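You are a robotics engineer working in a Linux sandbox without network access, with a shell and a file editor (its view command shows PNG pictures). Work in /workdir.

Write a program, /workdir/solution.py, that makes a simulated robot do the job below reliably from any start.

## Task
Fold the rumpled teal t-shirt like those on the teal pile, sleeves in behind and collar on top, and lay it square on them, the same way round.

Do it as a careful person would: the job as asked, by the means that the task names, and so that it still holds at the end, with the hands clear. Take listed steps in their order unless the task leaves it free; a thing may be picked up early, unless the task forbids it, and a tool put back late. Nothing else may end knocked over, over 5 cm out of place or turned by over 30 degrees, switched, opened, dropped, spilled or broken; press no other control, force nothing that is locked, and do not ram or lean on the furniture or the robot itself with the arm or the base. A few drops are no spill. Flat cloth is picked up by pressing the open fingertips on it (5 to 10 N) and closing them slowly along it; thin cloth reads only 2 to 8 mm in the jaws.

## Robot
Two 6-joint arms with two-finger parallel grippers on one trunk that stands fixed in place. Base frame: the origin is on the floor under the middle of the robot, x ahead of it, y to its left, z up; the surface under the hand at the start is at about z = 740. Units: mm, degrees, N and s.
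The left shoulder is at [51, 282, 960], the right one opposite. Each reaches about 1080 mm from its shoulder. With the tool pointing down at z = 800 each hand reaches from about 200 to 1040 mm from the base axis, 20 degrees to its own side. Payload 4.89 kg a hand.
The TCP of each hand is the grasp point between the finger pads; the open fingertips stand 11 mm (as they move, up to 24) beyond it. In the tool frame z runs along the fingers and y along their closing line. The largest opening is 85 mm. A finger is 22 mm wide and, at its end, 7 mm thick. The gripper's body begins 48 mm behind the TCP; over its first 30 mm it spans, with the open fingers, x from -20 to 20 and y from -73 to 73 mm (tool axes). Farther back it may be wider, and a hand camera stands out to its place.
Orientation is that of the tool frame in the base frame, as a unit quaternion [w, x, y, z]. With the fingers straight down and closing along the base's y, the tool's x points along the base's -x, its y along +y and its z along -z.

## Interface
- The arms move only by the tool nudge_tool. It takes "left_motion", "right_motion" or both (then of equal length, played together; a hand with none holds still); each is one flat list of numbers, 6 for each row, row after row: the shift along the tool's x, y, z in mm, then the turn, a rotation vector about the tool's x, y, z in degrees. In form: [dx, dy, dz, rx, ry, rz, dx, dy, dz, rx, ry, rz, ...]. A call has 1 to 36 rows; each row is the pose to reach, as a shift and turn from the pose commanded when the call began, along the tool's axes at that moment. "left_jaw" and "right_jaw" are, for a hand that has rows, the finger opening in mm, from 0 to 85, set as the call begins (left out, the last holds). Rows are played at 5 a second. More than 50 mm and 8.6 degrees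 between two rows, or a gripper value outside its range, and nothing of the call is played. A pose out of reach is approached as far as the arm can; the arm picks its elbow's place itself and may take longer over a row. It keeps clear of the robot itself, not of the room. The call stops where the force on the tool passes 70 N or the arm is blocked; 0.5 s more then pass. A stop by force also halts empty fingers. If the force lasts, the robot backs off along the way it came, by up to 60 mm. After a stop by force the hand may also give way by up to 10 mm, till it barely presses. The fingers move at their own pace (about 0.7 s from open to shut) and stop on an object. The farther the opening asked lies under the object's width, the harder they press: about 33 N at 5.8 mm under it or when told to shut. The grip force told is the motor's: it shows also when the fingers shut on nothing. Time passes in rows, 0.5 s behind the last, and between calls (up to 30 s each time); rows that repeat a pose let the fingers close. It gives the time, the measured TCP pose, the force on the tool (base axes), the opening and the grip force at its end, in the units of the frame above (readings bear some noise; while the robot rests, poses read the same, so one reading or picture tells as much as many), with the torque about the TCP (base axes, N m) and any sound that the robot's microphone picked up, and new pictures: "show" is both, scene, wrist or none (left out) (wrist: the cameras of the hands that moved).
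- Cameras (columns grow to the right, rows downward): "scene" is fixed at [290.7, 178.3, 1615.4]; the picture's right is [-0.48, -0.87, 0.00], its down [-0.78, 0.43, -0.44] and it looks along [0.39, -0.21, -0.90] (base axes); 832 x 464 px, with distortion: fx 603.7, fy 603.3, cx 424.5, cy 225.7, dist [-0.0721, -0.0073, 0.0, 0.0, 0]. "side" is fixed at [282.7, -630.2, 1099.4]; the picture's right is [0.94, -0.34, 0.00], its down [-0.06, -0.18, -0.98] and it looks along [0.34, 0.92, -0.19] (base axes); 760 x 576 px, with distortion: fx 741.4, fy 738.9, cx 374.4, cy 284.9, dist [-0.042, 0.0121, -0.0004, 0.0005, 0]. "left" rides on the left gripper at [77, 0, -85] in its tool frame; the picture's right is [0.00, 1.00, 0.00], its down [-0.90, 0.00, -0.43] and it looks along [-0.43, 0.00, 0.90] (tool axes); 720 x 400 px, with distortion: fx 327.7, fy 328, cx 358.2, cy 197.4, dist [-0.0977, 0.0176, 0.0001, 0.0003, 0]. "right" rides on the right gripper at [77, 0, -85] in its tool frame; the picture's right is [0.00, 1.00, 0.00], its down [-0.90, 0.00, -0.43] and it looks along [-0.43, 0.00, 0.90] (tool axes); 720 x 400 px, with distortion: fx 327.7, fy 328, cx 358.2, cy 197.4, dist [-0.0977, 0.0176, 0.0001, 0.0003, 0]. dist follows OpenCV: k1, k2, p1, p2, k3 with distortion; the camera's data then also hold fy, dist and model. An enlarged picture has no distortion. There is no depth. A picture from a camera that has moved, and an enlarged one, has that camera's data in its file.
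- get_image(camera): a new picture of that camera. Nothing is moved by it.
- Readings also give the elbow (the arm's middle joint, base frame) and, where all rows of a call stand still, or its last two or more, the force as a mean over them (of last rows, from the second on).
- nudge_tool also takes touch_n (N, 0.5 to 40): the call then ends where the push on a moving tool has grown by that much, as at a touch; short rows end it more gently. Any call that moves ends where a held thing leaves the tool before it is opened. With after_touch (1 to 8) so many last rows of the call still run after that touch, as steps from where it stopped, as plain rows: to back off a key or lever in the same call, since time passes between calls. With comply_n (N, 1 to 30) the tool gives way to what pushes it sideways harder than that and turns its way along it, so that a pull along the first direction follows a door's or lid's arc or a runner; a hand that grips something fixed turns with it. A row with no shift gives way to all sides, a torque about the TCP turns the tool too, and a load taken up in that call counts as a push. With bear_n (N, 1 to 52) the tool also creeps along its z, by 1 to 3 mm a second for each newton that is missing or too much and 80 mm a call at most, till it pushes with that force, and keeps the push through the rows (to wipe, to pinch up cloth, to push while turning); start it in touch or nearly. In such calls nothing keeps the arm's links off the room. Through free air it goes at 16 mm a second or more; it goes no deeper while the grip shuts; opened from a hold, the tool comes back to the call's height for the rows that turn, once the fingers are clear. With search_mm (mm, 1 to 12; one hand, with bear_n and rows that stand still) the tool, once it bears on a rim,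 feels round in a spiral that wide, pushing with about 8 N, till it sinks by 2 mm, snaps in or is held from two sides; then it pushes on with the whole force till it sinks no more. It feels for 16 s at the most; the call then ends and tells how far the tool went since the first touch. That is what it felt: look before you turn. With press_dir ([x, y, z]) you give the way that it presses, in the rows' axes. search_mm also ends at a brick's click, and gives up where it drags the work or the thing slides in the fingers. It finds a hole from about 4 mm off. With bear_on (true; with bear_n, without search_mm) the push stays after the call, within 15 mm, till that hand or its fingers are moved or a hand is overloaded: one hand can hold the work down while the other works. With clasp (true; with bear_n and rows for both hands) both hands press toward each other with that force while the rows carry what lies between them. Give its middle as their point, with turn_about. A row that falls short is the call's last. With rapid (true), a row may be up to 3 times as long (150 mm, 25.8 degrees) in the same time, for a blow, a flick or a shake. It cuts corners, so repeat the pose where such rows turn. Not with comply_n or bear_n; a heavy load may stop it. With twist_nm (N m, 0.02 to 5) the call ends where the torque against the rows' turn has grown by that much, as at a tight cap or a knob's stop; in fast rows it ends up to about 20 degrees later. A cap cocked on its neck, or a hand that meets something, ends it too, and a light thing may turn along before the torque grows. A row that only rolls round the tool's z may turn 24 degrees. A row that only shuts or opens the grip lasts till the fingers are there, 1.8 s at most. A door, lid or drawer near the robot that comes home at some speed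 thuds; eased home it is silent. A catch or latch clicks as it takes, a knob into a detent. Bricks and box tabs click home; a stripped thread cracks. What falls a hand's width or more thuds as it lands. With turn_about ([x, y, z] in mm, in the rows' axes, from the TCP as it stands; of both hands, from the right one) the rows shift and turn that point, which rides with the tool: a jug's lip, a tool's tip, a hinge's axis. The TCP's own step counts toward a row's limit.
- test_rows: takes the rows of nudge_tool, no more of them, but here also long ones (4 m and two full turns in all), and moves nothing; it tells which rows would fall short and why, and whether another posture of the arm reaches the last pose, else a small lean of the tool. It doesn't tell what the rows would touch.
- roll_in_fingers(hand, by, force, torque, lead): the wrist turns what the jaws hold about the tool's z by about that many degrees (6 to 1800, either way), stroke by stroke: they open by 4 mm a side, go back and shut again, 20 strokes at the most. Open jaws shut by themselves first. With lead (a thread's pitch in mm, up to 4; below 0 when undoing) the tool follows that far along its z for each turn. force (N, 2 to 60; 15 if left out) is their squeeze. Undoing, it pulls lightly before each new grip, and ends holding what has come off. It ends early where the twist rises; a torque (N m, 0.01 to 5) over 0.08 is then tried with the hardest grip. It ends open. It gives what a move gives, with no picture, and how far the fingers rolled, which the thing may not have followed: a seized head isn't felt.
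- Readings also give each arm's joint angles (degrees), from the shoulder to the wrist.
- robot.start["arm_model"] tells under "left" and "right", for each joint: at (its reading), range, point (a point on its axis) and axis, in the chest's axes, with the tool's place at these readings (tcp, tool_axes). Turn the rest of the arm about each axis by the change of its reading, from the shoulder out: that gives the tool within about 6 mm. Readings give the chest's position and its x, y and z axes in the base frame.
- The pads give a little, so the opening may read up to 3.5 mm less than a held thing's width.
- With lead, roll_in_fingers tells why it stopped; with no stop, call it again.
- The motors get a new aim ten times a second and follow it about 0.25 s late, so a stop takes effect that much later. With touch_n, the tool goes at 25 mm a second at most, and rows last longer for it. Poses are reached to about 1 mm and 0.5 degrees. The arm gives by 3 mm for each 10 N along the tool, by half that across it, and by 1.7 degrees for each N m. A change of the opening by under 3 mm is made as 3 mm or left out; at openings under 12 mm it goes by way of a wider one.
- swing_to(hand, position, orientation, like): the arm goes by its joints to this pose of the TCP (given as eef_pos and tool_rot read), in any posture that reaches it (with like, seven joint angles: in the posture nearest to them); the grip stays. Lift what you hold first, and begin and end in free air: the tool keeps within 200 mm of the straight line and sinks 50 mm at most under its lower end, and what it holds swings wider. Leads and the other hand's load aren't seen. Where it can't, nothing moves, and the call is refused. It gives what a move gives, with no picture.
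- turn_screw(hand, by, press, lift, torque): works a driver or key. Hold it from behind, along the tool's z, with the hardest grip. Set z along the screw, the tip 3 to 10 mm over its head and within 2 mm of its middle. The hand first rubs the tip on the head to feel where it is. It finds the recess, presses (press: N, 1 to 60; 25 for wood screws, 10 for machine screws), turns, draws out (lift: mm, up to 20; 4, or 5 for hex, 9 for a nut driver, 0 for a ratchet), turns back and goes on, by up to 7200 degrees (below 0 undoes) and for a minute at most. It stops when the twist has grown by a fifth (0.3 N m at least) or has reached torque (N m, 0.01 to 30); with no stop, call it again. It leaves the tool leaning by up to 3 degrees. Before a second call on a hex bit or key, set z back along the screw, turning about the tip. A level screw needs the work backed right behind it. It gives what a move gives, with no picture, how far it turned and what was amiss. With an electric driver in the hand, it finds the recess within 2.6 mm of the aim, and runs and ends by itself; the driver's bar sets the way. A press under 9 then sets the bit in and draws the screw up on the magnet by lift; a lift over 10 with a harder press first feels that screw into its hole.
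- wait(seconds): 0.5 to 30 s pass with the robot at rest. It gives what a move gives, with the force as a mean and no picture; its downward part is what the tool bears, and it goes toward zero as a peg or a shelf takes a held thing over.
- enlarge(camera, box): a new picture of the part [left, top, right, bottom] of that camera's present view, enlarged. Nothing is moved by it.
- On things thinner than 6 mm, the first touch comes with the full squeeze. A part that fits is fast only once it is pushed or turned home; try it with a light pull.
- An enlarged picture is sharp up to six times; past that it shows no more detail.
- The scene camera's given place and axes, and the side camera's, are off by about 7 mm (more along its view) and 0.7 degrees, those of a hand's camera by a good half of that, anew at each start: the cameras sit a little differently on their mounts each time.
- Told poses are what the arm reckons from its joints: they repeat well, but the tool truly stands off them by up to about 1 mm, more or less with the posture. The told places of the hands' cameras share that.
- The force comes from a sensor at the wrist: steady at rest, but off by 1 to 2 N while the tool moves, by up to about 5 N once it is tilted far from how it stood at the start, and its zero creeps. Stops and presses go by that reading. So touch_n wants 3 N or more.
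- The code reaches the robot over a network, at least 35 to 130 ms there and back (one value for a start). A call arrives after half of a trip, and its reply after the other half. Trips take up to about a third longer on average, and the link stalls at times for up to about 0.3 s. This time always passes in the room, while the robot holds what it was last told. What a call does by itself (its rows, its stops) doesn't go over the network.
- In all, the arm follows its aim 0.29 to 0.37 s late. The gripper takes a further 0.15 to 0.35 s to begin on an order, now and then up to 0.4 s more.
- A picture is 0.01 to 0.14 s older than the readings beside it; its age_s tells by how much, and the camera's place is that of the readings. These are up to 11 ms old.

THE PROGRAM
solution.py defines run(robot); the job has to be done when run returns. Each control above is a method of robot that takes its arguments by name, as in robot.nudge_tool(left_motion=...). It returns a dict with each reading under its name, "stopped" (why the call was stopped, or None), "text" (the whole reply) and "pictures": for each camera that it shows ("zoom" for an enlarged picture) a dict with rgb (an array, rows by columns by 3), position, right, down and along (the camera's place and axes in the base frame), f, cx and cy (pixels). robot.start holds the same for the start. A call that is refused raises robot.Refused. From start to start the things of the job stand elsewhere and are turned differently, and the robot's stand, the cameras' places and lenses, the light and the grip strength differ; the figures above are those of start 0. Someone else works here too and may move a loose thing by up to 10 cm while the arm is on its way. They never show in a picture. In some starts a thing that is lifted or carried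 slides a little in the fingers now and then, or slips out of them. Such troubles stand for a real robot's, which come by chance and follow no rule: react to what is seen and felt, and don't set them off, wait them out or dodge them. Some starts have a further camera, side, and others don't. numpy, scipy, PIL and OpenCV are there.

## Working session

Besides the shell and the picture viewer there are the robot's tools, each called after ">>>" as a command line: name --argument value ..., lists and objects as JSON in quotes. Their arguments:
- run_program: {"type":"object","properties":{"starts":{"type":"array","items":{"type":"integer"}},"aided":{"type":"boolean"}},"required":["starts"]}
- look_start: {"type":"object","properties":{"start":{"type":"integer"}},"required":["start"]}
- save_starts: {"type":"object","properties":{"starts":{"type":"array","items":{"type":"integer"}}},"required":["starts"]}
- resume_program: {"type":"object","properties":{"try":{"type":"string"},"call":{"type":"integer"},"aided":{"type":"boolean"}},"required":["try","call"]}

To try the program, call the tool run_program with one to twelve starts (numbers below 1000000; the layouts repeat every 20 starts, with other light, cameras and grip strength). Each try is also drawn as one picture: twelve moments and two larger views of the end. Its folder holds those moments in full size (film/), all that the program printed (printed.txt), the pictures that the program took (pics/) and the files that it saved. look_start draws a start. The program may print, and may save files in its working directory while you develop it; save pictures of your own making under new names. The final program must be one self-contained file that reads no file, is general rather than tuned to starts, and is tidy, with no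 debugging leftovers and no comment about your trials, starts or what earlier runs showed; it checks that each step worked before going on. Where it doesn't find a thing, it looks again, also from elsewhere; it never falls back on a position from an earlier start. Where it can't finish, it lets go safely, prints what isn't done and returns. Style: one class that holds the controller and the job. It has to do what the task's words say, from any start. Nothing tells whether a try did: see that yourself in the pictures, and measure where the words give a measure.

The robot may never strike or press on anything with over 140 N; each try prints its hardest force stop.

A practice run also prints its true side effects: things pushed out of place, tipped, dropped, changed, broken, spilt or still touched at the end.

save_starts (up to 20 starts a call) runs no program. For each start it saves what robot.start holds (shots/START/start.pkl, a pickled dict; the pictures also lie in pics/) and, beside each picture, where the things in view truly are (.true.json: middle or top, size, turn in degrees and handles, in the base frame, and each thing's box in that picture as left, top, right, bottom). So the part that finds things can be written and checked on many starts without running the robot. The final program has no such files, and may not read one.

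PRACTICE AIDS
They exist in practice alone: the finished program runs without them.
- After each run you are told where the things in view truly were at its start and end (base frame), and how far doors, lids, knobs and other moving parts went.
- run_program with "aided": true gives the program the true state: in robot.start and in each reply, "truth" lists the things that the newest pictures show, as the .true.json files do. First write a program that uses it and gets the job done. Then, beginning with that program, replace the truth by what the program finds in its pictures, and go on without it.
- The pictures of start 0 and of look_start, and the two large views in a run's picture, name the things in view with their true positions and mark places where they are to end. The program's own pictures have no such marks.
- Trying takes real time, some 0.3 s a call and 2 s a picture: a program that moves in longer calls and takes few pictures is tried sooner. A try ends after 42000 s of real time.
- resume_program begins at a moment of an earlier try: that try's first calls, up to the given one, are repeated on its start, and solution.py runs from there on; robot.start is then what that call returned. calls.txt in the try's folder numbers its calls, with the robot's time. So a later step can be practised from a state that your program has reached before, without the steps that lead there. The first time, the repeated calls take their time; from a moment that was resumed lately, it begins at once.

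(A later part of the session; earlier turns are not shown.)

```bash
cd /workdir; sed -n 400,760p dev/core.py
```

```text
    def top_view(self, pictures, places, height):
        """The colours at places of a level plane, from the steepest picture; black if unseen."""
        view = np.zeros(places.shape + (3,), np.float32)
        steepest = np.zeros(places.shape, np.float32)
        for picture in pictures:
            rays = (np.dstack([places.real, places.imag, np.full(places.shape, self.table + height)])
                    - picture['position']).astype(np.float32)
            depth = np.maximum(rays @ np.float32(picture['along']), 1)
            x, y = rays @ np.float32(picture['right']) / depth, rays @ np.float32(picture['down']) / depth
            square = np.minimum(x * x + y * y, 3)
            lens = 1 + picture['dist'][0] * square + picture['dist'][1] * square ** 2
            column = picture['f'] * x * lens + picture['cx']
            row = picture['fy'] * y * lens + picture['cy']
            steepness = -rays[..., 2] / np.linalg.norm(rays, axis=2)
            rows, columns, _ = picture['rgb'].shape
            better = (column > 1) & (column < columns - 2) & (row > 1) & (row < rows - 2) & (steepness > steepest)
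            colours = cv2.GaussianBlur(picture['rgb'], (0, 0), 0.7)
            view[better] = cv2.remap(colours, np.float32(column), np.float32(row), cv2.INTER_LINEAR)[better]
            steepest[better] = steepness[better]
        return view

    @staticmethod
    def cloth_and_ink(view):
        """Where a view shows teal cloth, and how strongly that is printed on."""
        red, green, blue = np.moveaxis(view + 4, 2, 0)
        teal = morph((green > 1.3 * red) & (blue > 1.2 * red) & (blue < 1.13 * green), cv2.MORPH_OPEN, 4)
        if not teal.any():
            return teal, np.zeros(teal.shape, np.float32)
        cloth = morph(teal, cv2.MORPH_CLOSE, 16)
        holes = ndimage.binary_fill_holes(cloth) & ~cloth
        cloth |= holes & ~morph(morph(holes, cv2.MORPH_OPEN, 28), cv2.MORPH_DILATE, 12)
        ink = (red - np.median(red[teal] / green[teal]) * green) / np.median(green[teal])
        return cloth, np.float32(np.clip((ink - 0.15) / 0.4, 0, 1) * morph(cloth, cv2.MORPH_ERODE, 12))

    def off_pile(self, places):
        """How far places lie outside the pile."""
        local = (places - self.pile) / self.pile_heading
        return np.maximum(abs(local.real) - self.pile_length / 2, abs(local.imag) - self.pile_width / 2)

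    def see_shirt(self, pictures, places):
        """The masks of the loose shirt, of its print, and of places where it could lie unseen."""
        view = self.top_view(pictures, places, 4)
        cloth, ink = self.cloth_and_ink(view)
        hidden = (self.off_pile(places) < 15) | ~view.any(2)
        found = patches(morph(cloth & ~hidden, cv2.MORPH_OPEN, 8), 1500)
        shirt = found[0] if found else np.zeros_like(cloth)
        return shirt, ink * shirt, hidden

    @staticmethod
    def box(points):
        """Middle, direction, length and width of the least rectangle round points."""
        middle, sides, angle = cv2.minAreaRect(np.float32(np.c_[points.real, points.imag]))
        return complex(*middle), turn(angle if sides[0] > sides[1] else angle + 90), max(sides), min(sides)

    def measure_pile(self, near):
        """Notes the pile's place, size and heading, and the print on it."""
        for _ in range(2):
            pictures = self.look(near, self.pile_heading)
            places = grid(near, 1, 330, 330)
            cloth, ink = self.cloth_and_ink(self.top_view(pictures, places, self.pile_top - 10))
            found = patches(morph(cloth, cv2.MORPH_OPEN, 8), 40000)
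            if not found:
                raise RuntimeError('the pile is not where it was seen')
            cloth = min(found, key=lambda patch: abs(places[patch].mean() - near))
            middle, heading, length, width = self.box(places[cloth])
            settled, near = abs(middle - near) < 20, middle
            if settled:
                break
        # The print's lines of text lie square to the heading, and its logo toward the collar.
        printed = (ink > 0.3) & cloth
        marks, weights = places[printed] - middle, ink[printed]

        def profile(direction):
            counts = np.histogram((marks / direction).real, np.arange(-200, 201), weights=weights)[0]
            return ndimage.gaussian_filter1d(counts, 1.5)

        heading = max(heading * turn(np.arange(-6, 6.1, 0.25)), key=lambda direction: (profile(direction) ** 2).sum())
        text = ndimage.gaussian_filter1d(profile(heading), 8).argmax() - 200
        if sum(np.percentile((marks / heading).real, (2, 98))) < 2 * text:
            heading, text = -heading, -text
        local = marks / heading
        across = np.percentile(local.imag[abs(local.real - text) < 15], (1, 99)).mean()
        places = grid(middle + heading * complex(text, across), heading, 140, 140)
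        stamp = self.cloth_and_ink(self.top_view(pictures, places, self.pile_top))[1]
        self.stamp = stamp * (abs(grid(-40, 1, 140, 140)) < 125)
        self.pile, self.pile_heading, self.pile_print = middle, heading, complex(text, across)
        self.pile_length, self.pile_width = length, width

    def see_pile(self, facing, spread=30):
        """Where the pile lies going by the print on top, its heading, and how well that matches."""
        places = grid(self.pile + self.pile_heading * self.pile_print, self.pile_heading, 200, 200)
        ink = self.cloth_and_ink(self.top_view(self.look(self.pile, facing), places, self.pile_top))[1]
        lettering, heading, score = self.match_print(places, ink, spread)
        return lettering - heading * self.pile_print, heading, score

    def find_pile_again(self):
        """Follows the pile if it has been moved."""
        for facing in (self.pile_heading, self.away):
            middle, heading, score = self.see_pile(facing)
            if score > 0.6:
                self.pile, self.pile_heading = middle, heading
                return
        raise RuntimeError('the top of the pile is not seen')

    def match_print(self, places, ink, spread=30):
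        """Place and heading of the print's lettering in a view, and how well it matches."""
        ink = cv2.GaussianBlur(ink, (0, 0), 1.3)
        stamp = cv2.GaussianBlur(np.float32(self.stamp), (0, 0), 1.3)
        half = len(stamp) // 2
        padded = np.pad(ink, half)

        def match(angle):
            turned = cv2.warpAffine(stamp, cv2.getRotationMatrix2D((half, half), angle, 1), stamp.shape)
            overlap = cv2.matchTemplate(padded, turned, cv2.TM_CCORR)
            row, column = np.unravel_index(overlap.argmax(), overlap.shape)
            seen = padded[row:row + len(stamp), column:column + len(stamp)]
            return overlap.max() / (np.linalg.norm(turned) * np.linalg.norm(seen) + 1e-6), angle, places[row, column]

        angle = max(map(match, np.arange(-spread, spread + 1, 3.0)))[1]
        score, angle, place = max(map(match, angle + np.arange(-2, 2.1, 0.5)))
        return place, unit(places[1, 0] - places[0, 0]) * turn(angle), score

    def outline(self, pictures, places):
        """The shirt's points, and how blunt it is at each: the share of cloth round the point."""
        cloth, ink, hidden = self.see_shirt(pictures, places)
        around = np.float32(disc(80))
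        share = cv2.filter2D(np.float32(cloth | morph(hidden, cv2.MORPH_DILATE, 8)), -1, around / around.sum())
        printed = cv2.filter2D(ink, -1, around) * PIXEL ** 2 > 60
        return places[cloth], (share + 0.2 * printed)[cloth]

    def find_corner(self, picture, near):
        """The sharpest corner of the shirt's outline near a place, and the way into the cloth."""
        points, bluntness = self.outline([picture], grid(near, 1, 160, 160))
        cost = bluntness + 0.05 * (abs(points - near) / 60) ** 4
        if cost.min(initial=1) > 0.7:
            raise RuntimeError('no corner shows')
        tip = points[cost.argmin()]
        return tip, unit(points[abs(points - tip) < 55].mean() - tip)

    def view_end(self, hand, near, direction, facing):
        """The shirt's points in a view round a place, and its corner that lies farthest in a
        direction; with no shirt in view, the view's opposite rim stands for that corner."""
        pictures = self.move({hand: self.vantage(hand, near, 580, facing)}, rest=1, show='wrist', jaws={hand: OPENING})
        points, bluntness = self.outline([pictures[hand]], grid(near, direction, 400, 440))
        cost = bluntness - ((points - near) / direction).real / 300
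        return points, points[cost.argmin()] if len(points) else near - 250 * direction

    def see_end(self, hand, near, direction):
        """Like view_end, from views that follow the shirt's end till it lies well inside."""
        for _ in range(3):
            points, tip = self.view_end(hand, near, direction, -direction)
            beyond = ((tip - near) / direction).real
            if -150 < beyond < 160:
                return points, tip
            near += beyond * direction
        raise RuntimeError('the end of the shirt is not seen')

    @staticmethod
    def find_hem(points, mark, direction):
        """Each hand's corner, if points end beyond a mark in a broad, straight edge."""
        corners = [points[(points / (direction * turn(angle))).real.argmax()] for angle in (45, -45)]
        edge = corners[1] - corners[0]
        bulge = ((points - corners[0]) / unit(edge)).imag.max()
        if 330 < abs(edge) < 560 and bulge < 40 and all(((corner - mark) / direction).real > 0 for corner in corners):
            return dict(zip(HANDS, sorted(corners, key=lambda corner: -corner.imag)))
        return None

    def measure_shirt(self, near, heading, facing):
        """The shirt's points, and the frame of its lettering if the print lies flat on top."""
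        places = grid(near, heading, 300, 400)
        cloth, ink, _ = self.see_shirt(self.look(near, toward(facing, self.outward(self.eye, near))), places)
        if not cloth.any():
            raise RuntimeError('the shirt is not where it was laid')
        *frame, score = self.match_print(places, ink)
        return places[cloth], frame if score > 0.6 else None

    def lies_face_down(self, chest):
        """Whether the fixed camera shows plain cloth where the print should lie."""
        picture = self.robot.get_image(camera='scene')['pictures']['scene']
        cloth, ink = self.cloth_and_ink(self.top_view([picture], grid(chest, 1, 160, 160), 4))
        return cloth.mean() > 0.5 and ink.sum() * PIXEL ** 2 < 1000

    # ------------------------------------------------------------- the table

    def scan(self):
        """Pictures of the table, and the masks of the shirt and of the pile in the floor plan."""
        start = {hand: self.stop_of(hand)[0] for hand in HANDS}
        places = self.floor_plan
        pictures = []
        for aside in (0, 35):
            facings = {hand: turn(aside * SIDE[hand]) for hand in HANDS}
            for ahead, lean in ((300, 0), (500, 20), (560, 38)):
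                stage = {hand: (complex(min(ahead, place.real), place.imag), 600, facings[hand], lean * facings[hand])
                         for hand, place in start.items()}
                pictures += self.move(stage, rest=2, show='wrist').values()
            cloth = self.cloth_and_ink(self.top_view(pictures, places, 10))[0]
            found = patches(morph(cloth, cv2.MORPH_OPEN, 30), 20000)[:2]
            if len(found) == 2:
                return pictures, *sorted(found, key=lambda patch: patch.sum() / np.prod(self.box(places[patch])[2:]))
        raise RuntimeError('the shirt and the pile were not both found')

    def survey(self):
        """Finds the pile, the shirt and the free part of the table."""
        places = self.floor_plan
        pictures, heap, pile = self.scan()
        shirt = places[heap].mean()
        self.eye = self.nearer_hand(places[pile].mean())
        self.measure_pile(places[pile].mean())
        self.map_table(pictures, heap)
        if max(self.overreach(hand, self.work_middle, 0) for hand in HANDS) > 150:
            raise RuntimeError('the free table is not within reach of both hands')
        bare = (self.clearance > 60) & ~morph(heap, cv2.MORPH_DILATE, 200)
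        self.table += self.feel_height(places[bare][abs(places[bare] - shirt).argmin()], 0)
        self.pile_top = self.feel_height(self.pile - 100 * self.pile_heading, self.pile_top + 20)
        self.adjust_eye()
        self.shirt = shirt

    def adjust_eye(self):
        """Finds how far the camera's pictures lie off, from two views of the pile's print."""
        self.measure_pile(self.pile)
        middle, heading, score = self.see_pile(self.away, spread=3)
        if score > 0.7:
            shift = middle - self.pile + (heading - self.pile_heading) * self.pile_print
            error = shift / (self.away - self.pile_heading)
            self.eye_error += error
            self.pile -= error * self.pile_heading

    def map_table(self, pictures, heap):
        """Notes how far each place lies inside the bare table beside the pile."""
        places = self.floor_plan
        contours = []
        for picture in pictures:
            colour = np.log(cv2.GaussianBlur(np.float32(picture['rgb']), (0, 0), 1.2) + 20)
            contours.append(dict(picture, rgb=1 - cv2.morphologyEx(colour, cv2.MORPH_GRADIENT, np.ones((3, 3)))))
        bare = self.top_view(contours, places, 0).min(2) > 0.93
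        brightness = self.top_view(pictures, places, 0).mean(2)
        bare &= brightness > 0.45 * np.median(brightness[bare & morph(heap, cv2.MORPH_DILATE, 200)])
        local = (places - self.pile) / self.pile_heading
        self.work_side = 1 if local[heap].mean().imag > 0 else -1
        beside = (local.real < WORK_DEPTH) & (local.imag * self.work_side > self.pile_width / 2)
        free = morph((bare | morph(heap, cv2.MORPH_DILATE, 70)) & beside, cv2.MORPH_OPEN, 150)
        free = ndimage.binary_fill_holes(max(patches(free, 0), key=lambda patch: (patch & heap).sum()))
        self.clearance = PIXEL * (ndimage.distance_transform_edt(free) - ndimage.distance_transform_edt(~free))
        self.work_middle = places[self.clearance > 0.9 * self.clearance.max()].mean()

    def room(self, places):
        """How far places lie inside the free table."""
        cells = (places - self.floor_plan[0, 0]) / PIXEL
        return ndimage.map_coordinates(self.clearance, [cells.real, cells.imag], order=0, cval=-200)

    def plan(self, cloth, reaches, angles, slide=0):
        """Origin and heading, at one of the angles to the pile's, at which points of cloth lie
        on free table, clear of the pile and its slide, and the hands reach their (hand, point,
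        height); height 0 stands for a pinch."""
        origins = self.floor_plan[::8, ::8][self.clearance[::8, ::8] > -40]
        best = (np.inf,)
        for angle in angles:
            heading = self.pile_heading * turn(angle)
            places = origins[:, None] + heading * cloth
            room = self.room(places)
            cost = (np.maximum(30 - room, 0) ** 2).mean(1) * 4 - np.minimum(room.min(1), 100)
            cost += 3 * np.maximum(15 - self.off_pile(places + slide * self.away).min(1), 0) ** 2
            cost += 3 * abs(angle - np.mean(angles)) + 0.3 * abs(origins)
            for hand, point, height in reaches:
                cost += self.overreach(hand, origins + heading * point, height) ** 2
                if not height:
                    cost += np.maximum(PINCH_ROOM - self.room(origins + heading * point), 0) ** 2
            best = min(best, (cost.min(), angle, cost.argmin()))
        return origins[best[2]], self.pile_heading * turn(best[1])

    def abreast(self, origin, heading, way, span, sense=1):
        """Stages that take two hands along a way, side by side and within their reach; with
        a sense of -1 the left hand is on the right of the way."""
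        facing = heading * sense
        stages = []
        for along, height, *lean in way:
            places = {hand: origin + heading * along + 0.5j * SIDE[hand] * facing * span for hand in HANDS}
            back = max(map(self.overshoot, places.values())) * self.pile_heading
            stages.append(self.drawn_in({hand: (place - back, height, facing, sum(lean) * heading) for hand, place in places.items()}))
        return stages

    # ------------------------------------------------------------- spreading

    def take_corners(self, tips, first_inset=18):
        """Has each hand look closely at its corner and pinch it, till the grips hold."""
        for inset in (first_inset, first_inset + 8, 35):
            pictures = self.move({hand: self.vantage(hand, tip, 340) for hand, tip in tips.items()},
                                 rest=1, show='wrist', jaws=dict.fromkeys(tips, OPENING))
            grips = {}
            for hand in tips:
                tips[hand], inward = self.find_corner(pictures[hand], tips[hand])
                outward = self.outward(hand, tips[hand])
                far = self.overreach(hand, tips[hand], 0) > 30
                grips[hand] = (tips[hand] + inset * inward, outward if far else toward(inward, outward - 1j * SIDE[hand]))
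            self.pinch(grips)
            tips = {hand: tip for hand, tip in tips.items() if hand not in self.holders()}
            if not tips:
                return
            self.release(*tips)
        raise RuntimeError('a corner was not gripped')

    def take_heap(self):
        """With empty hands, takes the corner that sticks out most from the shirt."""
        places = grid(self.work_middle, 1, 560, 600)
        for near in (self.shirt, self.work_middle + 180 * self.pile_heading, self.work_middle - 180 * self.pile_heading):
            points, bluntness = self.outline(self.look(near), places)
            if len(points) and abs(points.mean() - near) > 60:
                points, bluntness = self.outline(self.look(points.mean()), places)
            if len(points):
                break
        else:
            return self.take_from_pile()
        self.shirt = points.mean()
        reached = {hand: abs(points - self.shoulder[hand]) < 1000 for hand in HANDS}
        awkward = ~(reached['left'] | reached['right']) | (self.room(points) < -15)
        best = (bluntness + 0.2 * awkward).argmin()
        hands = [hand for hand in (self.eye, OTHER[self.eye]) if reached[hand][best]] or [self.nearer_hand(points[best])]
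        hand = hands[self.setbacks % len(hands)]
        self.move({OTHER[hand]: self.parking(OTHER[hand])})
        return self.take_corners({hand: points[best]}, 11)

    def take_from_pile(self):
        """Takes hold of the shirt that lies on the pile, by a shoulder."""
        place = self.pile + self.pile_heading * (self.pile_length / 2 - 45) - 85 * self.away
        self.move({self.eye: (place, 200, self.pile_heading, 0), OTHER[self.eye]: self.parking(OTHER[self.eye])})
        self.pinch({self.eye: (place, self.pile_heading)}, level=self.pile_top + 6)
        self.check_grip(self.eye)

    def take_second(self, hand, tip):
        """Takes a corner with the free hand; the other gives it room, or lets go."""
        anchor = OTHER[hand]
        place, height, facing, _ = self.stop_of(anchor)
        aside = max(120 - SIDE[anchor] * (place - tip).imag, 0)
        place += 1j * SIDE[anchor] * aside
        if aside > 130 or abs(place - tip) < 250:
            self.release(anchor)
            self.move({anchor: self.parking(anchor)})
        elif aside:
            self.move({anchor: (place, height + aside, facing, 0)})
        self.take_corners({hand: tip})

    def take_tail(self):
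        """With one hand holding, trails the shirt over the table and takes its other end."""
        hand, = self.holders()
        free = OTHER[hand]
        reaches = [(hand, *stop) for stop in TRAIL] + [(free, TAIL, 0)]
        origin, heading = self.plan(rectangle(TAIL - 70, -10, 90), reaches, SIDE[hand] * np.arange(5, 86, 10))
        self.shirt = origin + heading * TAIL / 2
        near = origin + heading * TAIL
        for trail in (TRAIL, LOW_TRAIL):
            place, height, facing, _ = self.stop_of(hand)
            way = [{hand: (origin + heading * along, height, 1, 0)} for along, height in trail]
            self.move({hand: (place, max(height, 300), facing, 0), free: self.parking(free)}, way[0], ramp=0.4, rest=2)
            self.check_grip(hand)
            self.move(way[1], speed=380, ramp=0.2)
            tip = self.view_end(free, near, -heading, toward(1j * heading, self.outward(free, near)))[1]
            if abs(tip - origin) > 260:
                break
        self.take_second(free, tip)
        self.crosswise = True
```

```bash
cd /workdir; sed -n 760,1100p dev/core.py; cat dev/batch7.py
```

```text
    def pull_taut(self, stage_at, step):
        """Lifts the shirt with both hands and draws them apart; returns the taut span."""
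        span = self.held_span() - 25
        self.move(*self.hoist(stage_at(span)), speed=450, ramp=0.4, rest=1)
        slack = self.tension()
        while span < 780:
            self.check_grip(*HANDS)
            span += step
            self.move(stage_at(span), speed=130)
            if self.tension() - slack > 3:
                return span - min((self.tension() - slack - 3) * 4, step)
        return span

    def lay(self, origin, heading, way, span):
        """Takes both hands along a way; at its end they come nearer together."""
        self.move(*self.abreast(origin, heading, way[:-1], span), *self.abreast(origin, heading, way[-1:], min(span, 440)),
                  speed=350, ramp=0.2)

    def lay_out(self):
        """With both hands holding, lays the shirt out and takes the corners at its lower end.
        Where that end is the shoulders, returns the shirt's points and its lettering's frame."""
        older, newer = self.holders()
        reaches = [(hand, along + 220j * SIDE[hand], height) for hand in HANDS for along, height in (LONG_LAY[-1], (60, 0))]
        origin, heading = self.plan(rectangle(-60, 420, 265), reaches, np.arange(-30, 31, 10))
        self.shirt = origin + 200 * heading
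        start = max(LONG_LAY[0][0], (330 - origin.real) / heading.real)
        span = self.pull_taut(lambda span: self.abreast(origin, heading, [(start, LONG_LAY[0][1])], span)[0], 50)
        crosswise, self.crosswise = self.crosswise, False
        by_hem = span < HEM_SPAN and not crosswise
        way = [(max(along, start), height) for along, height in (LONG_LAY if by_hem else LAY)]
        self.lay(origin, heading, way, span)
        if by_hem:
            return self.study_end(*self.turn_face_up(origin, heading, way, span))
        dropped = self.stop_of(older)[0]
        self.release(older)
        points, tip = self.see_end(older, origin + max(70, start + 120) * heading, -heading)
        hem = None if crosswise else self.find_hem(points, origin + 210 * heading, -heading)
        local = (tip - origin) / heading
        if local.real > 230:
            return None
        if hem or local.imag * SIDE[newer] > 60:
            self.release(newer)
            return self.take_corners(hem or {newer: tip, older: dropped})
        return self.take_second(older, tip)

    def turn_face_up(self, origin, heading, way, span):
        """Lays the shirt the other way if its back is on top, and lets go; returns where its
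        end lies and in which direction."""
        end, direction = origin + heading * way[0][0], -heading
        if self.lies_face_down(end + 210 * heading):
            way = [(way[0][0] + way[-1][0] - along, height) for along, height in way]
            self.move(*self.abreast(origin, heading, way[:1], span), speed=400, ramp=0.6, rest=3)
            self.check_grip(*HANDS)
            end, direction = np.mean([self.stop_of(hand)[0] for hand in HANDS]), heading
            self.lay(origin, heading, way, span)
        self.release(*HANDS)
        return end, direction

    def study_end(self, end, direction):
        """The shirt's points and its lettering's frame if the shoulders lie at the laid end;
        else takes the corners that lie there."""
        points, frame = self.measure_shirt(end - 150 * direction, direction, direction)
        if frame:
            return points, *frame
        tip = points[(points / direction).real.argmax()]
        return self.take_corners(self.find_hem(points, end - 370 * direction, direction) or {self.nearer_hand(tip): tip})

    def spread(self):
        """Works on the shirt until its shoulders lie flat; returns its points and its lettering's frame."""
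        for _ in range(16):
            if self.reading['t'] > LAST_STEP:
                break
            try:
                shirt = (self.take_heap, self.take_tail, self.lay_out)[len(self.holders())]()
                if shirt:
                    return shirt
            except RuntimeError as trouble:
                self.note(trouble)
                self.shirt = self.work_middle
                empty = [hand for hand in HANDS if hand not in self.holders()]
                if empty:
                    self.release(*empty)
        raise RuntimeError('the shirt did not open out')

    # -------------------------------------------------------------- the pile

    def side_way(self):
        """The way that lays the side folds, as (distance away from the pile's middle, height,
        lag of the hand at the fold end, lean of the hand at the collar end and of that hand).
        Leans count away and, in their imaginary part, toward the collar. The one hand lags,
        since the stiff fold hangs out ahead of its leaning fingers."""
        half = self.pile_width / 2
        return ((-125, 515, 45, -35 + 5j, 45), (-40, 455, 35, -15 + 5j, 45), (half - 58, 370, 38, 12, 45),
                (half - 26, 325, 58, 20, 45), (half - 26, 240, 52, 20, 45), (10, 135, 18, 30, 40 + 7j),
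                (21 - half, 42, 0, 35, 35 + 10j))

    def side_grips(self, length):
        """Where the hands hold the line of a side fold, in the frame of the half-folded shirt.
        The grip toward the collar has to take in the hem, which lies underneath."""
        across = 1j * self.work_side * (self.pile_width / 2 - 3)
        overhang = np.clip(2 * length - self.collar - HEM_HOLD, 50, 125)
        return {self.eye: length / 2 - overhang + across, OTHER[self.eye]: 28 - length / 2 + across}

    def side_stages(self, grips, facings, short):
        """The stages of the side folds; all but the last stay short by some distance."""
        way = self.side_way()
        near, far = self.eye, OTHER[self.eye]
        span = abs(grips[near] - grips[far])
        stages = []
        for index, (across, height, lag, *leans) in enumerate(way):
            across -= short if index < len(way) - 1 else 0
            place = self.pile + self.pile_heading * (grips[near].real + 4) + self.away * across
            behind = self.pile_heading * np.sqrt(span ** 2 - lag ** 2) + self.away * lag
            # Hands that hold close together keep their wrists apart.
            leans[1] += 1j * max(WRIST_ROOM - span, 0) / 4 * (leans[1].imag > 0)
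            stages.append({hand: (place, self.pile_top + height, facings[hand], lean.real * self.away + lean.imag * self.pile_heading)
                           for hand, place, lean in zip((near, far), (place, place - behind), leans)})
        return stages

    def shortfall(self, grips):
        """By how much the hands stay short of the way that lays the side folds."""
        for short in range(0, 400, 5):
            stages = self.side_stages(grips, dict.fromkeys(HANDS, 1), short)[:-1]
            if all(self.distance(hand, *stage[hand][:2]) < SIDE_REACH for stage in stages for hand in HANDS):
                return short
        raise RuntimeError('the pile is out of reach')

    def slide_needed(self):
        short = self.shortfall(self.side_grips(self.pile_length))
        return short if short > EASY_SHORTFALL else 0

    def slide_pile(self, distance):
        """Pushes the pile by the open fingers, away from the free table or, below 0, toward it."""
        hand = self.eye
        facing = np.sign(distance) * self.away
        lean, contact = (15 * self.away, 14) if distance > 0 else (40 * self.away, 24)
        touching = self.pile - 6 * self.pile_heading - facing * (self.pile_width / 2 + contact)
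        low = 8 + self.tip_depth(85, lean)

        def stop(ahead, height):
            return {hand: (touching + ahead * facing, height, facing, lean)}

        self.move({**stop(45, 260), OTHER[hand]: self.parking(OTHER[hand])}, stop(45, self.pile_top + 70), jaws={hand: 85})
        self.move(stop(-26, self.pile_top + 45), stop(-26, low), speed=100, touch_n=12)
        self.move(stop(abs(distance), low), speed=90, ramp=0.2)
        self.pile += distance * self.away
        # Fingers that the pile has pried apart end the first move early, as they spring back.
        self.try_to(self.move, stop(abs(distance) - 25, low + 10), stop(abs(distance) - 25, 200))
        self.move(stop(abs(distance) - 25, 260))

    def bring_pile_near(self):
        """Draws the pile toward the free table, if both hands cannot reach over it."""
        for _ in range(3):
            self.find_pile_again()
            slide = self.slide_needed()
            if not slide:
                return
            self.pile_home = self.pile_home or self.pile
            self.slide_pile(-slide)
        raise RuntimeError('the pile does not come within reach')

    def put_pile_back(self):
        """Pushes the pile back to where it stood."""
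        if self.pile_home is None:
            return
        for _ in range(3):
            astray = ((self.pile_home - self.pile) / self.away).real
            if abs(astray) < 20:
                self.pile_home = None
                return
            self.slide_pile(astray)
            middle, _, score = self.see_pile(self.pile_heading)
            if score > 0.6:
                self.pile += ((middle - self.pile) / self.away).real * self.away
        raise RuntimeError('the pile is not back in its place')

    # --------------------------------------------------------------- folding

    @staticmethod
    def shoulder_grip(points, side):
        """A place far out on a shoulder, in the lettering's frame, at which it lies flat."""
        across = np.arange(*SHOULDER_GRIP, 4)
        edge = np.array([points.real[abs(points.imag - side * line) < 3].max(initial=0) for line in across])
        misfit = abs(edge - np.interp(across, *np.transpose(SHOULDER_LINE)))
        best = np.where(misfit > 60, np.inf, misfit - 0.4 * across).argmin()
        if misfit[best] > 60:
            raise RuntimeError('a shoulder does not lie flat')
        return complex(edge[best] - 19, side * across[best])

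    @staticmethod
    def half_fold_way(length):
        """The way that lays the hem and then the chest over it, as (along, height, lean)."""
        fold, chest = -length / 2, length - GRIP_TO_COLLAR
        end, hem = fold + chest, fold + GRIP_TO_HEM - chest - 20
        return ((hem + 40, GRIP_TO_HEM + 45), (hem - 90, GRIP_TO_HEM - 40), (fold - 35, chest + 25),
                (fold - 10, chest - 15, 10), (end - 40, 105, 25), (end - 8, 65, 25), (end, 34, 20))

    def fold_in_half(self, points, lettering, heading):
        """Lifts the shirt by its shoulders and lays the chest over the hem; returns its frame."""
        sense = 1 if heading.real > 0 else -1
        grips = {hand: self.shoulder_grip((points - lettering) / heading, sense * SIDE[hand]) for hand in HANDS}
        self.pinch({hand: (lettering + heading * grip, sense * heading) for hand, grip in grips.items()})
        self.check_grip(*HANDS)
        length = self.pile_length
        way, side_grips = self.half_fold_way(length), self.side_grips(length)
        reaches = [(hand, along + 190j * sense * SIDE[hand], height) for hand in HANDS for along, height, *_ in way[1:]]
        reaches += [(hand, grip + behind, 0) for hand, grip in side_grips.items() for behind in (0, -CAMERA_ROOM)]
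        slide = self.slide_needed()
        angles = np.arange(35, 86 if slide > LONG_SLIDE else 76, 10) if sense > 0 else np.arange(95, 146, 10)
        cloth = np.r_[rectangle(-length / 2, length / 2 - 50, 225), rectangle(0, length / 2, 90)]
        origin, heading = self.plan(cloth, reaches, -self.work_side * angles, slide)
        self.shirt = origin
        middle = origin + 0.5j * heading * sum(grip.imag for grip in grips.values())
        span = self.pull_taut(lambda span: self.abreast(middle, heading, way[:1], span, sense)[0], 30) - 15
        self.move(*self.abreast(middle, heading, way, span, sense), speed=250, ramp=0.4)
        self.release(*HANDS)
        return origin, heading

    def fold_to_length(self, points, lettering, heading):
        """Folds the shirt in half till it is as long as the pile; returns middle, heading and length."""
        for _ in range(3):
            near, heading = self.fold_in_half(points, lettering, heading)
            self.bring_pile_near()
            points, frame = self.measure_shirt(near, heading, 1j * heading)
            if not frame:
                raise RuntimeError('the print does not lie flat')
            lettering, heading = frame
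            local = (points - lettering) / heading
            fold = np.median([local.real[abs(local.imag - across) < 3].min(initial=0) for across in range(-120, 121, 20)])
            tips = [local.real[abs(local.imag - across) < 40].max(initial=0) for across in (-70, 70)]
            self.collar = np.clip(tips, *COLLAR).mean()
            if -16 < self.collar - fold - self.pile_length < 28:
                return lettering + heading * (fold + self.collar) / 2, heading, self.collar - fold
        raise RuntimeError('the half fold has the wrong length')

    def fold_onto_pile(self, middle, heading, length):
        """Lifts the half-folded shirt along one side fold and lays it on the pile, sides under."""
        grips = self.side_grips(length)
        self.pinch({hand: (middle + heading * grip, heading) for hand, grip in grips.items()}, opening=80)
        if self.reading[self.eye + '_grip_width'] < FOUR_PLIES:
            self.release(self.eye, opening=80)
            grips[self.eye] -= 35
            self.pinch({self.eye: (middle + heading * grips[self.eye], heading)}, opening=80)
        self.check_grip(*HANDS)
        facings = {hand: self.stop_of(hand)[2] / heading * self.pile_heading for hand in HANDS}
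        stages = self.side_stages(grips, facings, self.shortfall(grips))
        self.move(*self.hoist(stages[0]), speed=400, ramp=0.6, rest=2)
        self.check_grip(*HANDS)
        self.move(*stages[1:], speed=250, ramp=0.4)
        self.check_grip(*HANDS)
        self.release(*HANDS, opening=35)

    def inspect(self):
        """What is amiss with the shirt that was laid on the pile."""
        places = grid(self.pile, self.pile_heading, 300, 220)
        cloth, ink = self.cloth_and_ink(self.top_view(self.look(self.pile, self.away), places, self.pile_top + 22))
        lettering, heading, score = self.match_print(places, ink)
        offset = (lettering - self.pile) / self.pile_heading + self.collar - self.pile_length / 2
        faults = {'its print is creased or hidden': score < 0.8,
                  'it lies off the middle': max(abs(offset.real), abs(offset.imag)) > 25,
                  'it lies askew': abs(np.angle(heading / self.pile_heading, deg=True)) > 9,
                  'it sticks out': self.off_pile(places[morph(cloth, cv2.MORPH_OPEN, 12)]).max(initial=0) > 25}
        return [fault for fault, found in faults.items() if found]

    # --------------------------------------------------------------- the job

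    def note(self, trouble):
        self.setbacks += 1
        print('Setback:', trouble)

    def let_go(self):
        """Lays whatever the hands hold on the free table and opens them."""
        holding = self.holders()
        for hand in HANDS:
            if hand not in holding:
                self.release(hand)
                self.move({hand: self.parking(hand)})
        if holding:
            self.shirt = self.work_middle + (self.pile - (self.pile_home or self.pile)) / 2
            span = min(self.held_span(), 220) if len(holding) == 2 else 0
            stages = self.abreast(self.shirt, 1, ((60, 720), (60, 450), (-100, 130)), span)
            self.move(*({hand: stage[hand] for hand in holding} for stage in stages), speed=400, ramp=0.2)
            self.release(*holding)

    def try_to(self, step, *arguments):
        """Does a step whose failure must not hold up the next."""
        try:
            step(*arguments)
        except RuntimeError as trouble:
            self.note(trouble)

    def attempt(self, from_pile):
        """One go at the whole fold; returns what is amiss with the shirt on the pile."""
        if self.shirt is None:
            self.survey()
        if from_pile:
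            self.take_from_pile()
        self.fold_onto_pile(*self.fold_to_length(*self.spread()))
        return self.inspect()

    def do_job(self):
        on_pile = False
        for _ in range(5):
            try:
                faults, on_pile = self.attempt(on_pile), True
            except RuntimeError as trouble:
                faults, on_pile = [str(trouble)], False
                self.try_to(self.let_go)
            if self.holders():
                self.try_to(self.release, *HANDS)
            self.try_to(self.put_pile_back)
            if not faults or self.reading['t'] > LAST_ATTEMPT:
                break
            self.note('; '.join(faults))
        self.try_to(self.move, {hand: self.parking(hand) for hand in HANDS})
        if self.pile_home:
            faults.append('the pile is not back in its place')
        print('Not done: ' + '; '.join(faults) if faults else 'The shirt lies folded on the pile.')


def run(robot):
    ShirtFolder(robot).do_job()
from wrap import *
# variants of the side lay
VAR={k:dict(name='ABC'[i%3]) for i,k in enumerate((0,1,2,3,4,5,6,7,8,10,14,16))}
class F(Logged):
    def side_stages(s,*a):
        st=super().side_stages(*a); far=OTHER[s.eye]; v=s.V['name']
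        if v=='B':
            for x,d in zip(st,(20,20,20,20,20,8,0)):
                for h in HANDS: x[h]=(x[h][0]+d*s.pile_heading,*x[h][1:])
        if v=='C':
            for x in st[:5]: x[far]=(x[far][0],x[far][1]+15,*x[far][2:])
        return st
    def side_folds(s,*a):
        s.tell(s.V['name']); super().side_folds(*a)
    def close_views(s):
        h=s.pile_heading
        try:
            s.look(s.pile,h,560)
            for along in (110,-110): s.look(s.pile+along*h,h,380)
        except RuntimeError as t: s.log(t)
    def inspect(s):
        o=super().inspect(); s.close_views(); s.tell('t%d'%s.reading['t'])
        if o: s.tell('faults:'+','.join(x.split()[1] for x in o))
        return o
def run(robot):
    F.V=dict(VAR.get(start_number()%20,VAR[0]))
    drive(robot,F,10200)
```

```bash
cd /workdir; cat dev/wrap.py; cat tools/ed.py; cat tools/m3.py; cat tools/insp.py; cat dev/mockrun.py; cat /tmp/gap.py
```

```text
"""Logging wrapper for practice runs."""
import os,re,time,pickle,traceback,inspect,numpy as np
import core
from core import *
class TimeUp(Exception): pass
def R(x): return np.round(x).astype(int).tolist() if not np.iscomplexobj(x) else complex(np.round(x))
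class Spy:
    def __init__(s,r,limit):
        s.r=r; s.start=r.start; s.Refused=r.Refused; s.calls=[]; s.t0=time.time(); s.f=open('log.txt','a'); s.t=r.start['t']; s.limit=limit; s.truth=None; s.n=0; s.np=0; s.index=[]
    def log(s,*a): print('[%d|%.0f|%.1f]'%(s.n,time.time()-s.t0,s.t),*a,file=s.f,flush=True)
    def where(s):
        return '/'.join(f.function for f in reversed(inspect.stack(0)) if f.filename.endswith('core.py') and f.function not in('send','do_job','spread','move'))
    def call(s,n,k,extra=False):
        if time.time()-s.t0>s.limit and not extra: raise TimeUp
        o=getattr(s.r,n)(**k); s.n+=1; s.t=o.get('t',s.t); w=s.where()
        if not extra: s.calls.append((n,k,o))
        if 'left_eef_pos' in o:
            s.log(w,' '.join('%s%s F%s w%.1f'%(h[0].upper(),R(o[h+'_eef_pos']),R(o[h+'_contact_force']),o[h+'_grip_width']) for h in HANDS),o['stopped'] or '', *['| '+l[:160] for l in o.get('text','').split('\n') if re.search('short|reach|block|clear',l)])
        for c,p in (o.get('pictures') or {}).items():
            s.np+=1; name='v%03d_%s.jpg'%(s.n,c); cv2.imwrite(name,p['rgb'][...,::-1],[1,92]); s.index.append((name,w,s.t,{a:b for a,b in p.items() if a!='rgb'}))
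        for t in o.get('truth') or []:
            if t['name']=='teal t-shirt':
                if not s.truth or t.get('own_corners')!=s.truth.get('own_corners'): s.log('   TRUTH',{a:b for a,b in t.items() if a not in('box','name')})
                s.truth=t
        return o
    def __getattr__(s,n): return lambda **k:s.call(n,k)
    def snap(s,*cams):
        for c in cams:
            if c in s.start['pictures']: s.call('get_image',dict(camera=c),True)
    def dump(s): pickle.dump((s.start,s.calls),open('calls.pkl','wb')); pickle.dump(s.index,open('index.pkl','wb'))
class Logged(ShirtFolder):
    V={}; story=[]
    def log(s,*a): s.robot.log('  ',*a)
    def tell(s,x): s.story.append(x); s.log('STORY',x)
    def holding(s): return any(0.3<s.reading[h+'_grip_width']<20 for h in HANDS)
    def move(s,*st,**k):
        if s.V.get('split') and k.get('speed')==250 and len(st)>4:
            n=len(st)//3
            for part in (st[:n],st[n:2*n],st[2*n:]): super().move(*part,**dict(k,ramp=0.2)); s.robot.snap('side','scene')
            return {}
        o=super().move(*st,**k)
        if s.holding() and k.get('speed')in(250,350,380,400) or k.get('speed')==90: s.robot.snap('side','scene')
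        return o
    def plan(s,*a):
        o,h=super().plan(*a); s.log('plan',R(o),R(np.angle(h,deg=True))); return o,h
    def find_corner(s,*a):
        t,i=super().find_corner(*a); s.log('corner',R(t),R(np.angle(i,deg=True))); return t,i
    def view_end(s,*a):
        p,t=super().view_end(*a); s.log('end',R(t),'expected',R(a[1])); return p,t
    def pull_taut(s,*a):
        o=super().pull_taut(*a); s.log('TAUT',round(o),s.holders()); s.story.append('T%d'%o); s.robot.snap('side','scene'); return o
    def take_heap(s): s.tell('heap'); return super().take_heap()
    def take_tail(s): s.tell('tail'); return super().take_tail()
    def take_from_pile(s): s.tell('frompile'); return super().take_from_pile()
    def fold_in_half(s,*a):
        s.tell('half'); o=super().fold_in_half(*a); s.robot.snap('side','scene'); return o
    def fold_onto_pile(s,m,h,l):
        s.log('half fold at',R(m),R(np.angle(h,deg=True)),'length',round(l),'pile',round(s.pile_length),'short',s.shortfall(s.side_grips(l)),'collar',round(s.collar)); s.tell('L%d'%l); s.tell('pile')
        s.side_folds(m,h,l); s.robot.snap('side','scene')
    def side_folds(s,*a): super().fold_onto_pile(*a)
    def pinch(s,g,opening=OPENING,level=0):
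        super().pinch(g,opening,level)
        if opening>70: s.tell('w%.1f/%.1f'%tuple(s.reading[h+'_grip_width'] for h in HANDS))
    def slide_pile(s,d): s.tell('slide%d'%d); super().slide_pile(d)
    def see_pile(s,*a,**k):
        o=super().see_pile(*a,**k); s.log('pile seen',R(o[0]),round(np.angle(o[1],deg=True),1),round(float(o[2]),2)); return o
    def lies_face_down(s,c):
        o=super().lies_face_down(c); s.tell('down' if o else 'up'); return o
    def note(s,t):
        super().note(t); s.log('TROUBLE',t); x='!'+str(t)[:28]
        if s.story.count(x)<2: s.story.append(x)
        s.robot.snap('side','scene')
    def find_hem(s,*a):
        o=ShirtFolder.find_hem(*a); s.log('hem',o and {h:R(p) for h,p in o.items()})
        if o: s.story.append('hem')
        return o
    def shoulder_grip(s,pts,side):
        if side<0: s.log('top edge',[round(pts.real[abs(pts.imag-a)<3].max(initial=-999)) for a in range(-320,321,40)])
        o=super().shoulder_grip(pts,side); s.log('grip',R(o)); return o
    def match_print(s,*a,**k):
        t=s.last_match=super().match_print(*a,**k); s.log('match',R(t[0]),round(np.angle(t[1],deg=True),1),round(float(t[2]),2)); return t
    def inspect(s):
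        o=super().inspect(); p,h,sc=s.last_match; off=(p+s.collar*h-s.pile)/s.pile_heading-s.pile_length/2
        s.log('OFFSET',R(off),round(np.angle(h/s.pile_heading,deg=True),1),round(float(sc),2),o); s.tell('off%s/%.0f/%.2f'%(R(off),np.angle(h/s.pile_heading,deg=True),sc)); return o
    def survey(s):
        super().survey(); s.log('survey',round(s.table,1),round(s.pile_top,1),R(s.pile),round(np.angle(s.pile_heading,deg=True),1),round(s.pile_length),round(s.pile_width),R(s.pile_print),np.round(s.eye_error,1))
    def let_go(s):
        s.log('LET GO')
        if time.time()-s.robot.t0>s.V.get('last_start',1e9): raise TimeUp
        super().let_go()
def drive(robot,cls,limit,job=lambda f:f.do_job()):
    spy=Spy(robot,limit); f=cls(spy)
    try: job(f)
    except TimeUp: print('time up',round(spy.t))
    except Exception: spy.log(traceback.format_exc()); print(traceback.format_exc()[-200:])
    try: spy.snap('scene','side')
    finally:
        spy.dump(); pickle.dump({k:v for k,v in f.__dict__.items() if k not in('robot',)},open('state.pkl','wb')); print(*f.story[:40],'end',round(spy.t),round(time.time()-spy.t0))
def start_number():
    m=re.search(r'start(\d+)',os.getcwd()); return int(m.group(1)) if m else 0
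class Ed:
    def __init__(s,p): s.p=p; s.s=open(p).read()
    def rep(s,a,b,n=1):
        assert s.s.count(a)>=1,a
        if n: assert s.s.count(a)==n,(a,s.s.count(a))
        s.s=s.s.replace(a,b)
    def between(s,a,b,new):
        i=s.s.index(a); j=s.s.index(b,i) if b else len(s.s)
        s.s=s.s[:i]+new+s.s[j:]
    def save(s): open(s.p,'w').write(s.s)
import sys,os; sys.path.insert(0,'/workdir/dev'); os.makedirs('/tmp/mk',exist_ok=True); os.chdir('/tmp/mk')
import importlib,mockrun,wrap; B=importlib.import_module(sys.argv[1])
from mock import Mock
class Sp(wrap.Spy):
    def __getattr__(s,n): return getattr(s.r,n) if n in('P','E','draw','d','stage') else super().__getattr__(n)
    def __setattr__(s,n,v): setattr(s.r,n,v) if n in('stage','taut','on') else object.__setattr__(s,n,v)
    def snap(s,*c): pass
class G(mockrun.F,B.F):
    def note(s,t): B.F.note(s,t)
for k in map(int,sys.argv[2:]):
    m=Mock(k); G.V=dict(B.VAR[k]); f=G(Sp(m,1e9)); f.story=[]; f.times=[]; f.plans=[]; f.flip=True; f.lat=0; f.n=0; m.stage='survey'
    f.do_job(); print(k,*f.story,round(m.d['t']),{' '.join(a):b for a,b in m.warn.items() if b[0]>5 and a[0]!='survey'})
import sys,glob
sys.path.insert(0,'/workdir/tools')
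from ends import *
for d in sorted(sum((glob.glob('/workdir/runs/'+a) for a in sys.argv[1:]),[])):
    run=d.split('/')[-1]; f=load(run)
    for n,(P,E),t,truth in inspections(run):
        f.pile,f.pile_heading=P,E; places=grid(P,E,260,220); v=f.top_view([view(f,run,n)],places,f.pile_top+22)
        cloth,ink=f.cloth_and_ink(v); cloth=patches(morph(cloth,cv2.MORPH_OPEN,8),0)[0]; L,h,sc=f.match_print(places,ink)
        loc=(places-P)/E; o=[]
        for side in (1j,-1j,-1,1):
            x=np.where(cloth,(loc/side).real,np.nan); ax=1 if side.imag else 0; e=np.nanmax(x[cloth.any(1)] if ax else x[:,cloth.any(0)],ax); o.append('%4d/%2d'%(abs(np.median(e)),e.max()-np.median(e)))
        g=np.log(v[...,1]+4); m=morph(cloth&~morph(ink>.05,cv2.MORPH_DILATE,14),cv2.MORPH_ERODE,10)&(loc.real<60); w=np.float32(m)
        bl=lambda s:cv2.GaussianBlur(g*w,(0,0),s)/(cv2.GaussianBlur(w,(0,0),s)+1e-6); dg=abs(bl(2)-bl(8))[m]
        q=(L-P)/E
        print(run,'far near fold collar',*o,'sc %.2f tilt %4.1f let %4d %3d'%(sc,np.angle(h/E,deg=True),q.real,q.imag),'crease %.3f %.3f'%(np.sqrt((dg**2).mean()),np.percentile(dg,99)),round(f.pile_length/2),round(f.pile_width/2))
import sys,traceback,numpy as np
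sys.path.insert(0,'/workdir/dev')
import core
from core import *
from mock import Mock,SHIRT
class F(ShirtFolder):
    k=0; again=0
    def stage(s,n): s.robot.stage=n; s.times.append((n,round(s.robot.d['t'])))
    def note(s,t):
        print('  trouble',s.robot.stage,t); s.n+=1; assert s.n<3
    def take_heap(s): s.stage('heap'); return super().take_heap()
    def take_tail(s): s.stage('tail'); s.k=0; return super().take_tail()
    def take_from_pile(s): s.stage('frompile'); s.robot.on=None; return super().take_from_pile()
    def lay_out(s):
        s.k+=1; s.stage('lay%d'%s.k); s.robot.taut=(780,700,480)[min(s.k,3)-1]; return super().lay_out()
    def plan(s,*a):
        o,h=super().plan(*a); m=s.robot; s.plans.append((m.stage,complex(np.round((o-m.P)/m.E)),round(np.angle(h/m.E,deg=True))))
        if m.stage=='tail': m.draw([o+h*np.array([-490,-410-60j,-100-50j,-100+50j,-410+60j])])
        if m.stage=='lay1':
            l=s.lat*SIDE[s.holders()[0]]; m.draw([o+h*np.array([90+1j*l,280+1j*l+130j,280+230j,400+230j,400-230j,280-230j,280+1j*l-130j])])
        if m.stage=='lay2': m.draw([o+h*np.array([30+246j,30-246j,400-240j,400+240j])])
        if m.stage=='half':
            L=s.pile_length; hem=o+h*(L/2+18-685)
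            P=SHIRT.copy(); P=np.where(P.real<667-L,667-L+1j*P.imag,P); m.taut=370
            m.draw([hem+h*P],(hem+h*439,h)); R=s.room(hem+h*P); s.plans.append(('room',int(R.min()),int(s.off_pile(hem+h*np.linspace(P,np.roll(P,1),9)+s.slide_needed()*s.away).min())))
        return o,h
    def lay(s,o,h,way,span):
        m=s.robot
        if m.stage.startswith('lay3'):
            end=np.mean([s.stop_of(x)[0] for x in HANDS]); e=h*np.sign(way[0][0]-way[-1][0]); hem=end-e*685
            P=SHIRT.copy(); P=np.where(P.real<240,240+1j*P.imag,P); rev=(e/h).real>0
            m.draw([hem+e*P],None if s.flip and not rev else (hem+e*439,e))
            if rev: s.stage('lay3r')
        super().lay(o,h,way,span)
    def fold_in_half(s,*a): s.stage('half'); return super().fold_in_half(*a)
    def slide_pile(s,d): s.stage('slide'); s.plans.append(('slide',round(d))); super().slide_pile(d); s.stage('after')
    def fold_onto_pile(s,*a):
        s.stage('pile'); super().fold_onto_pile(*a); s.robot.on=53; s.robot.draw([]); s.stage('end')
    def inspect(s):
        o=super().inspect()
        if s.again: s.again=0; return o+['again']
        return o
def go(k,flip=False,lat=0,again=0):
    m=Mock(k); f=F(m); f.times=[]; f.plans=[]; f.flip=flip; f.lat=lat; f.n=0; f.setbacks=1-int(flip); f.again=again
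    try: f.stage('survey'); f.do_job()
    except Exception: print(traceback.format_exc()[-400:])
    print(k,m.P,round(m.d['t']),round(m.slid),*['%s %s %s'%(p+('',))[:3] for p in f.plans if p[0] not in('lay2','lay3','len')]); print('   warn',*['%s %s'%(' '.join(a),str(b).replace(' ','')) for a,b in m.warn.items() if b[0]>5 and a[0]!='survey'],flush=True)
    return m,f
if __name__=='__main__':
    for k in map(int,sys.argv[1:]): m,f=go(k,False,170); go(k,True,-170)
    print(f.times)
import sys; sys.path.insert(0,'/workdir/dev')
from core import *; from mock import *
import pickle
def setup(P,cls=ShirtFolder):
    m=Mock(0); f=cls(m); f.pile=P; f.pile_heading=1+0j; f.pile_length=358; f.pile_width=282; f.pile_top=38; f.work_side=-1; f.eye='left'; return f
def gaps(f,stages):
    at=np.linspace(0,len(stages)-1,(len(stages)-1)*4+1); tr={h:f.trace(h,[s[h] for s in stages],at) for h in HANDS}; out=[]
    for i in range(len(at)):
        L={h:links(h,tr[h][0][i],tr[h][1][i].as_matrix()) for h in HANDS}; a,b=pts(L['left']),pts(L['right']); up=15*(np.arange(63)<7)
        D=np.linalg.norm(a[:,None,:3]-b[None,:,:3],axis=2)-(a[:,3]+up)[:,None]-(b[:,3]+up)[None]; u,v=np.unravel_index(D.argmin(),D.shape)
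        out.append((round(D.min()),'%d-%d'%(u//7,v//7),at[i],round((a[21:28,1]+a[21:28,3]).max()),round(L['right']['reach'])))
    return out
if __name__=='__main__':
  for k in (0,2,4,10,17,14,13,6,3,1):
    P=PILES[k][0]; f=setup(P); sl=f.slide_needed(); f.pile=P-1j*sl
    for L,c,re in ((345,235,0),(380,260,0),(345,235,35),(380,240,35)):
        f.collar=c; g=f.side_grips(L); g["left"]-=re; sh=f.shortfall(g); G=gaps(f,f.side_stages(g,dict.fromkeys(HANDS,1),sh))
        print(k,P,'slide',sl,'short',sh,L,round(abs(g["left"]-g["right"])),"gap",min(G)[:3],'wall',max(x[3] for x in G)-round(P.imag),'reach',max(x[4] for x in G))
```

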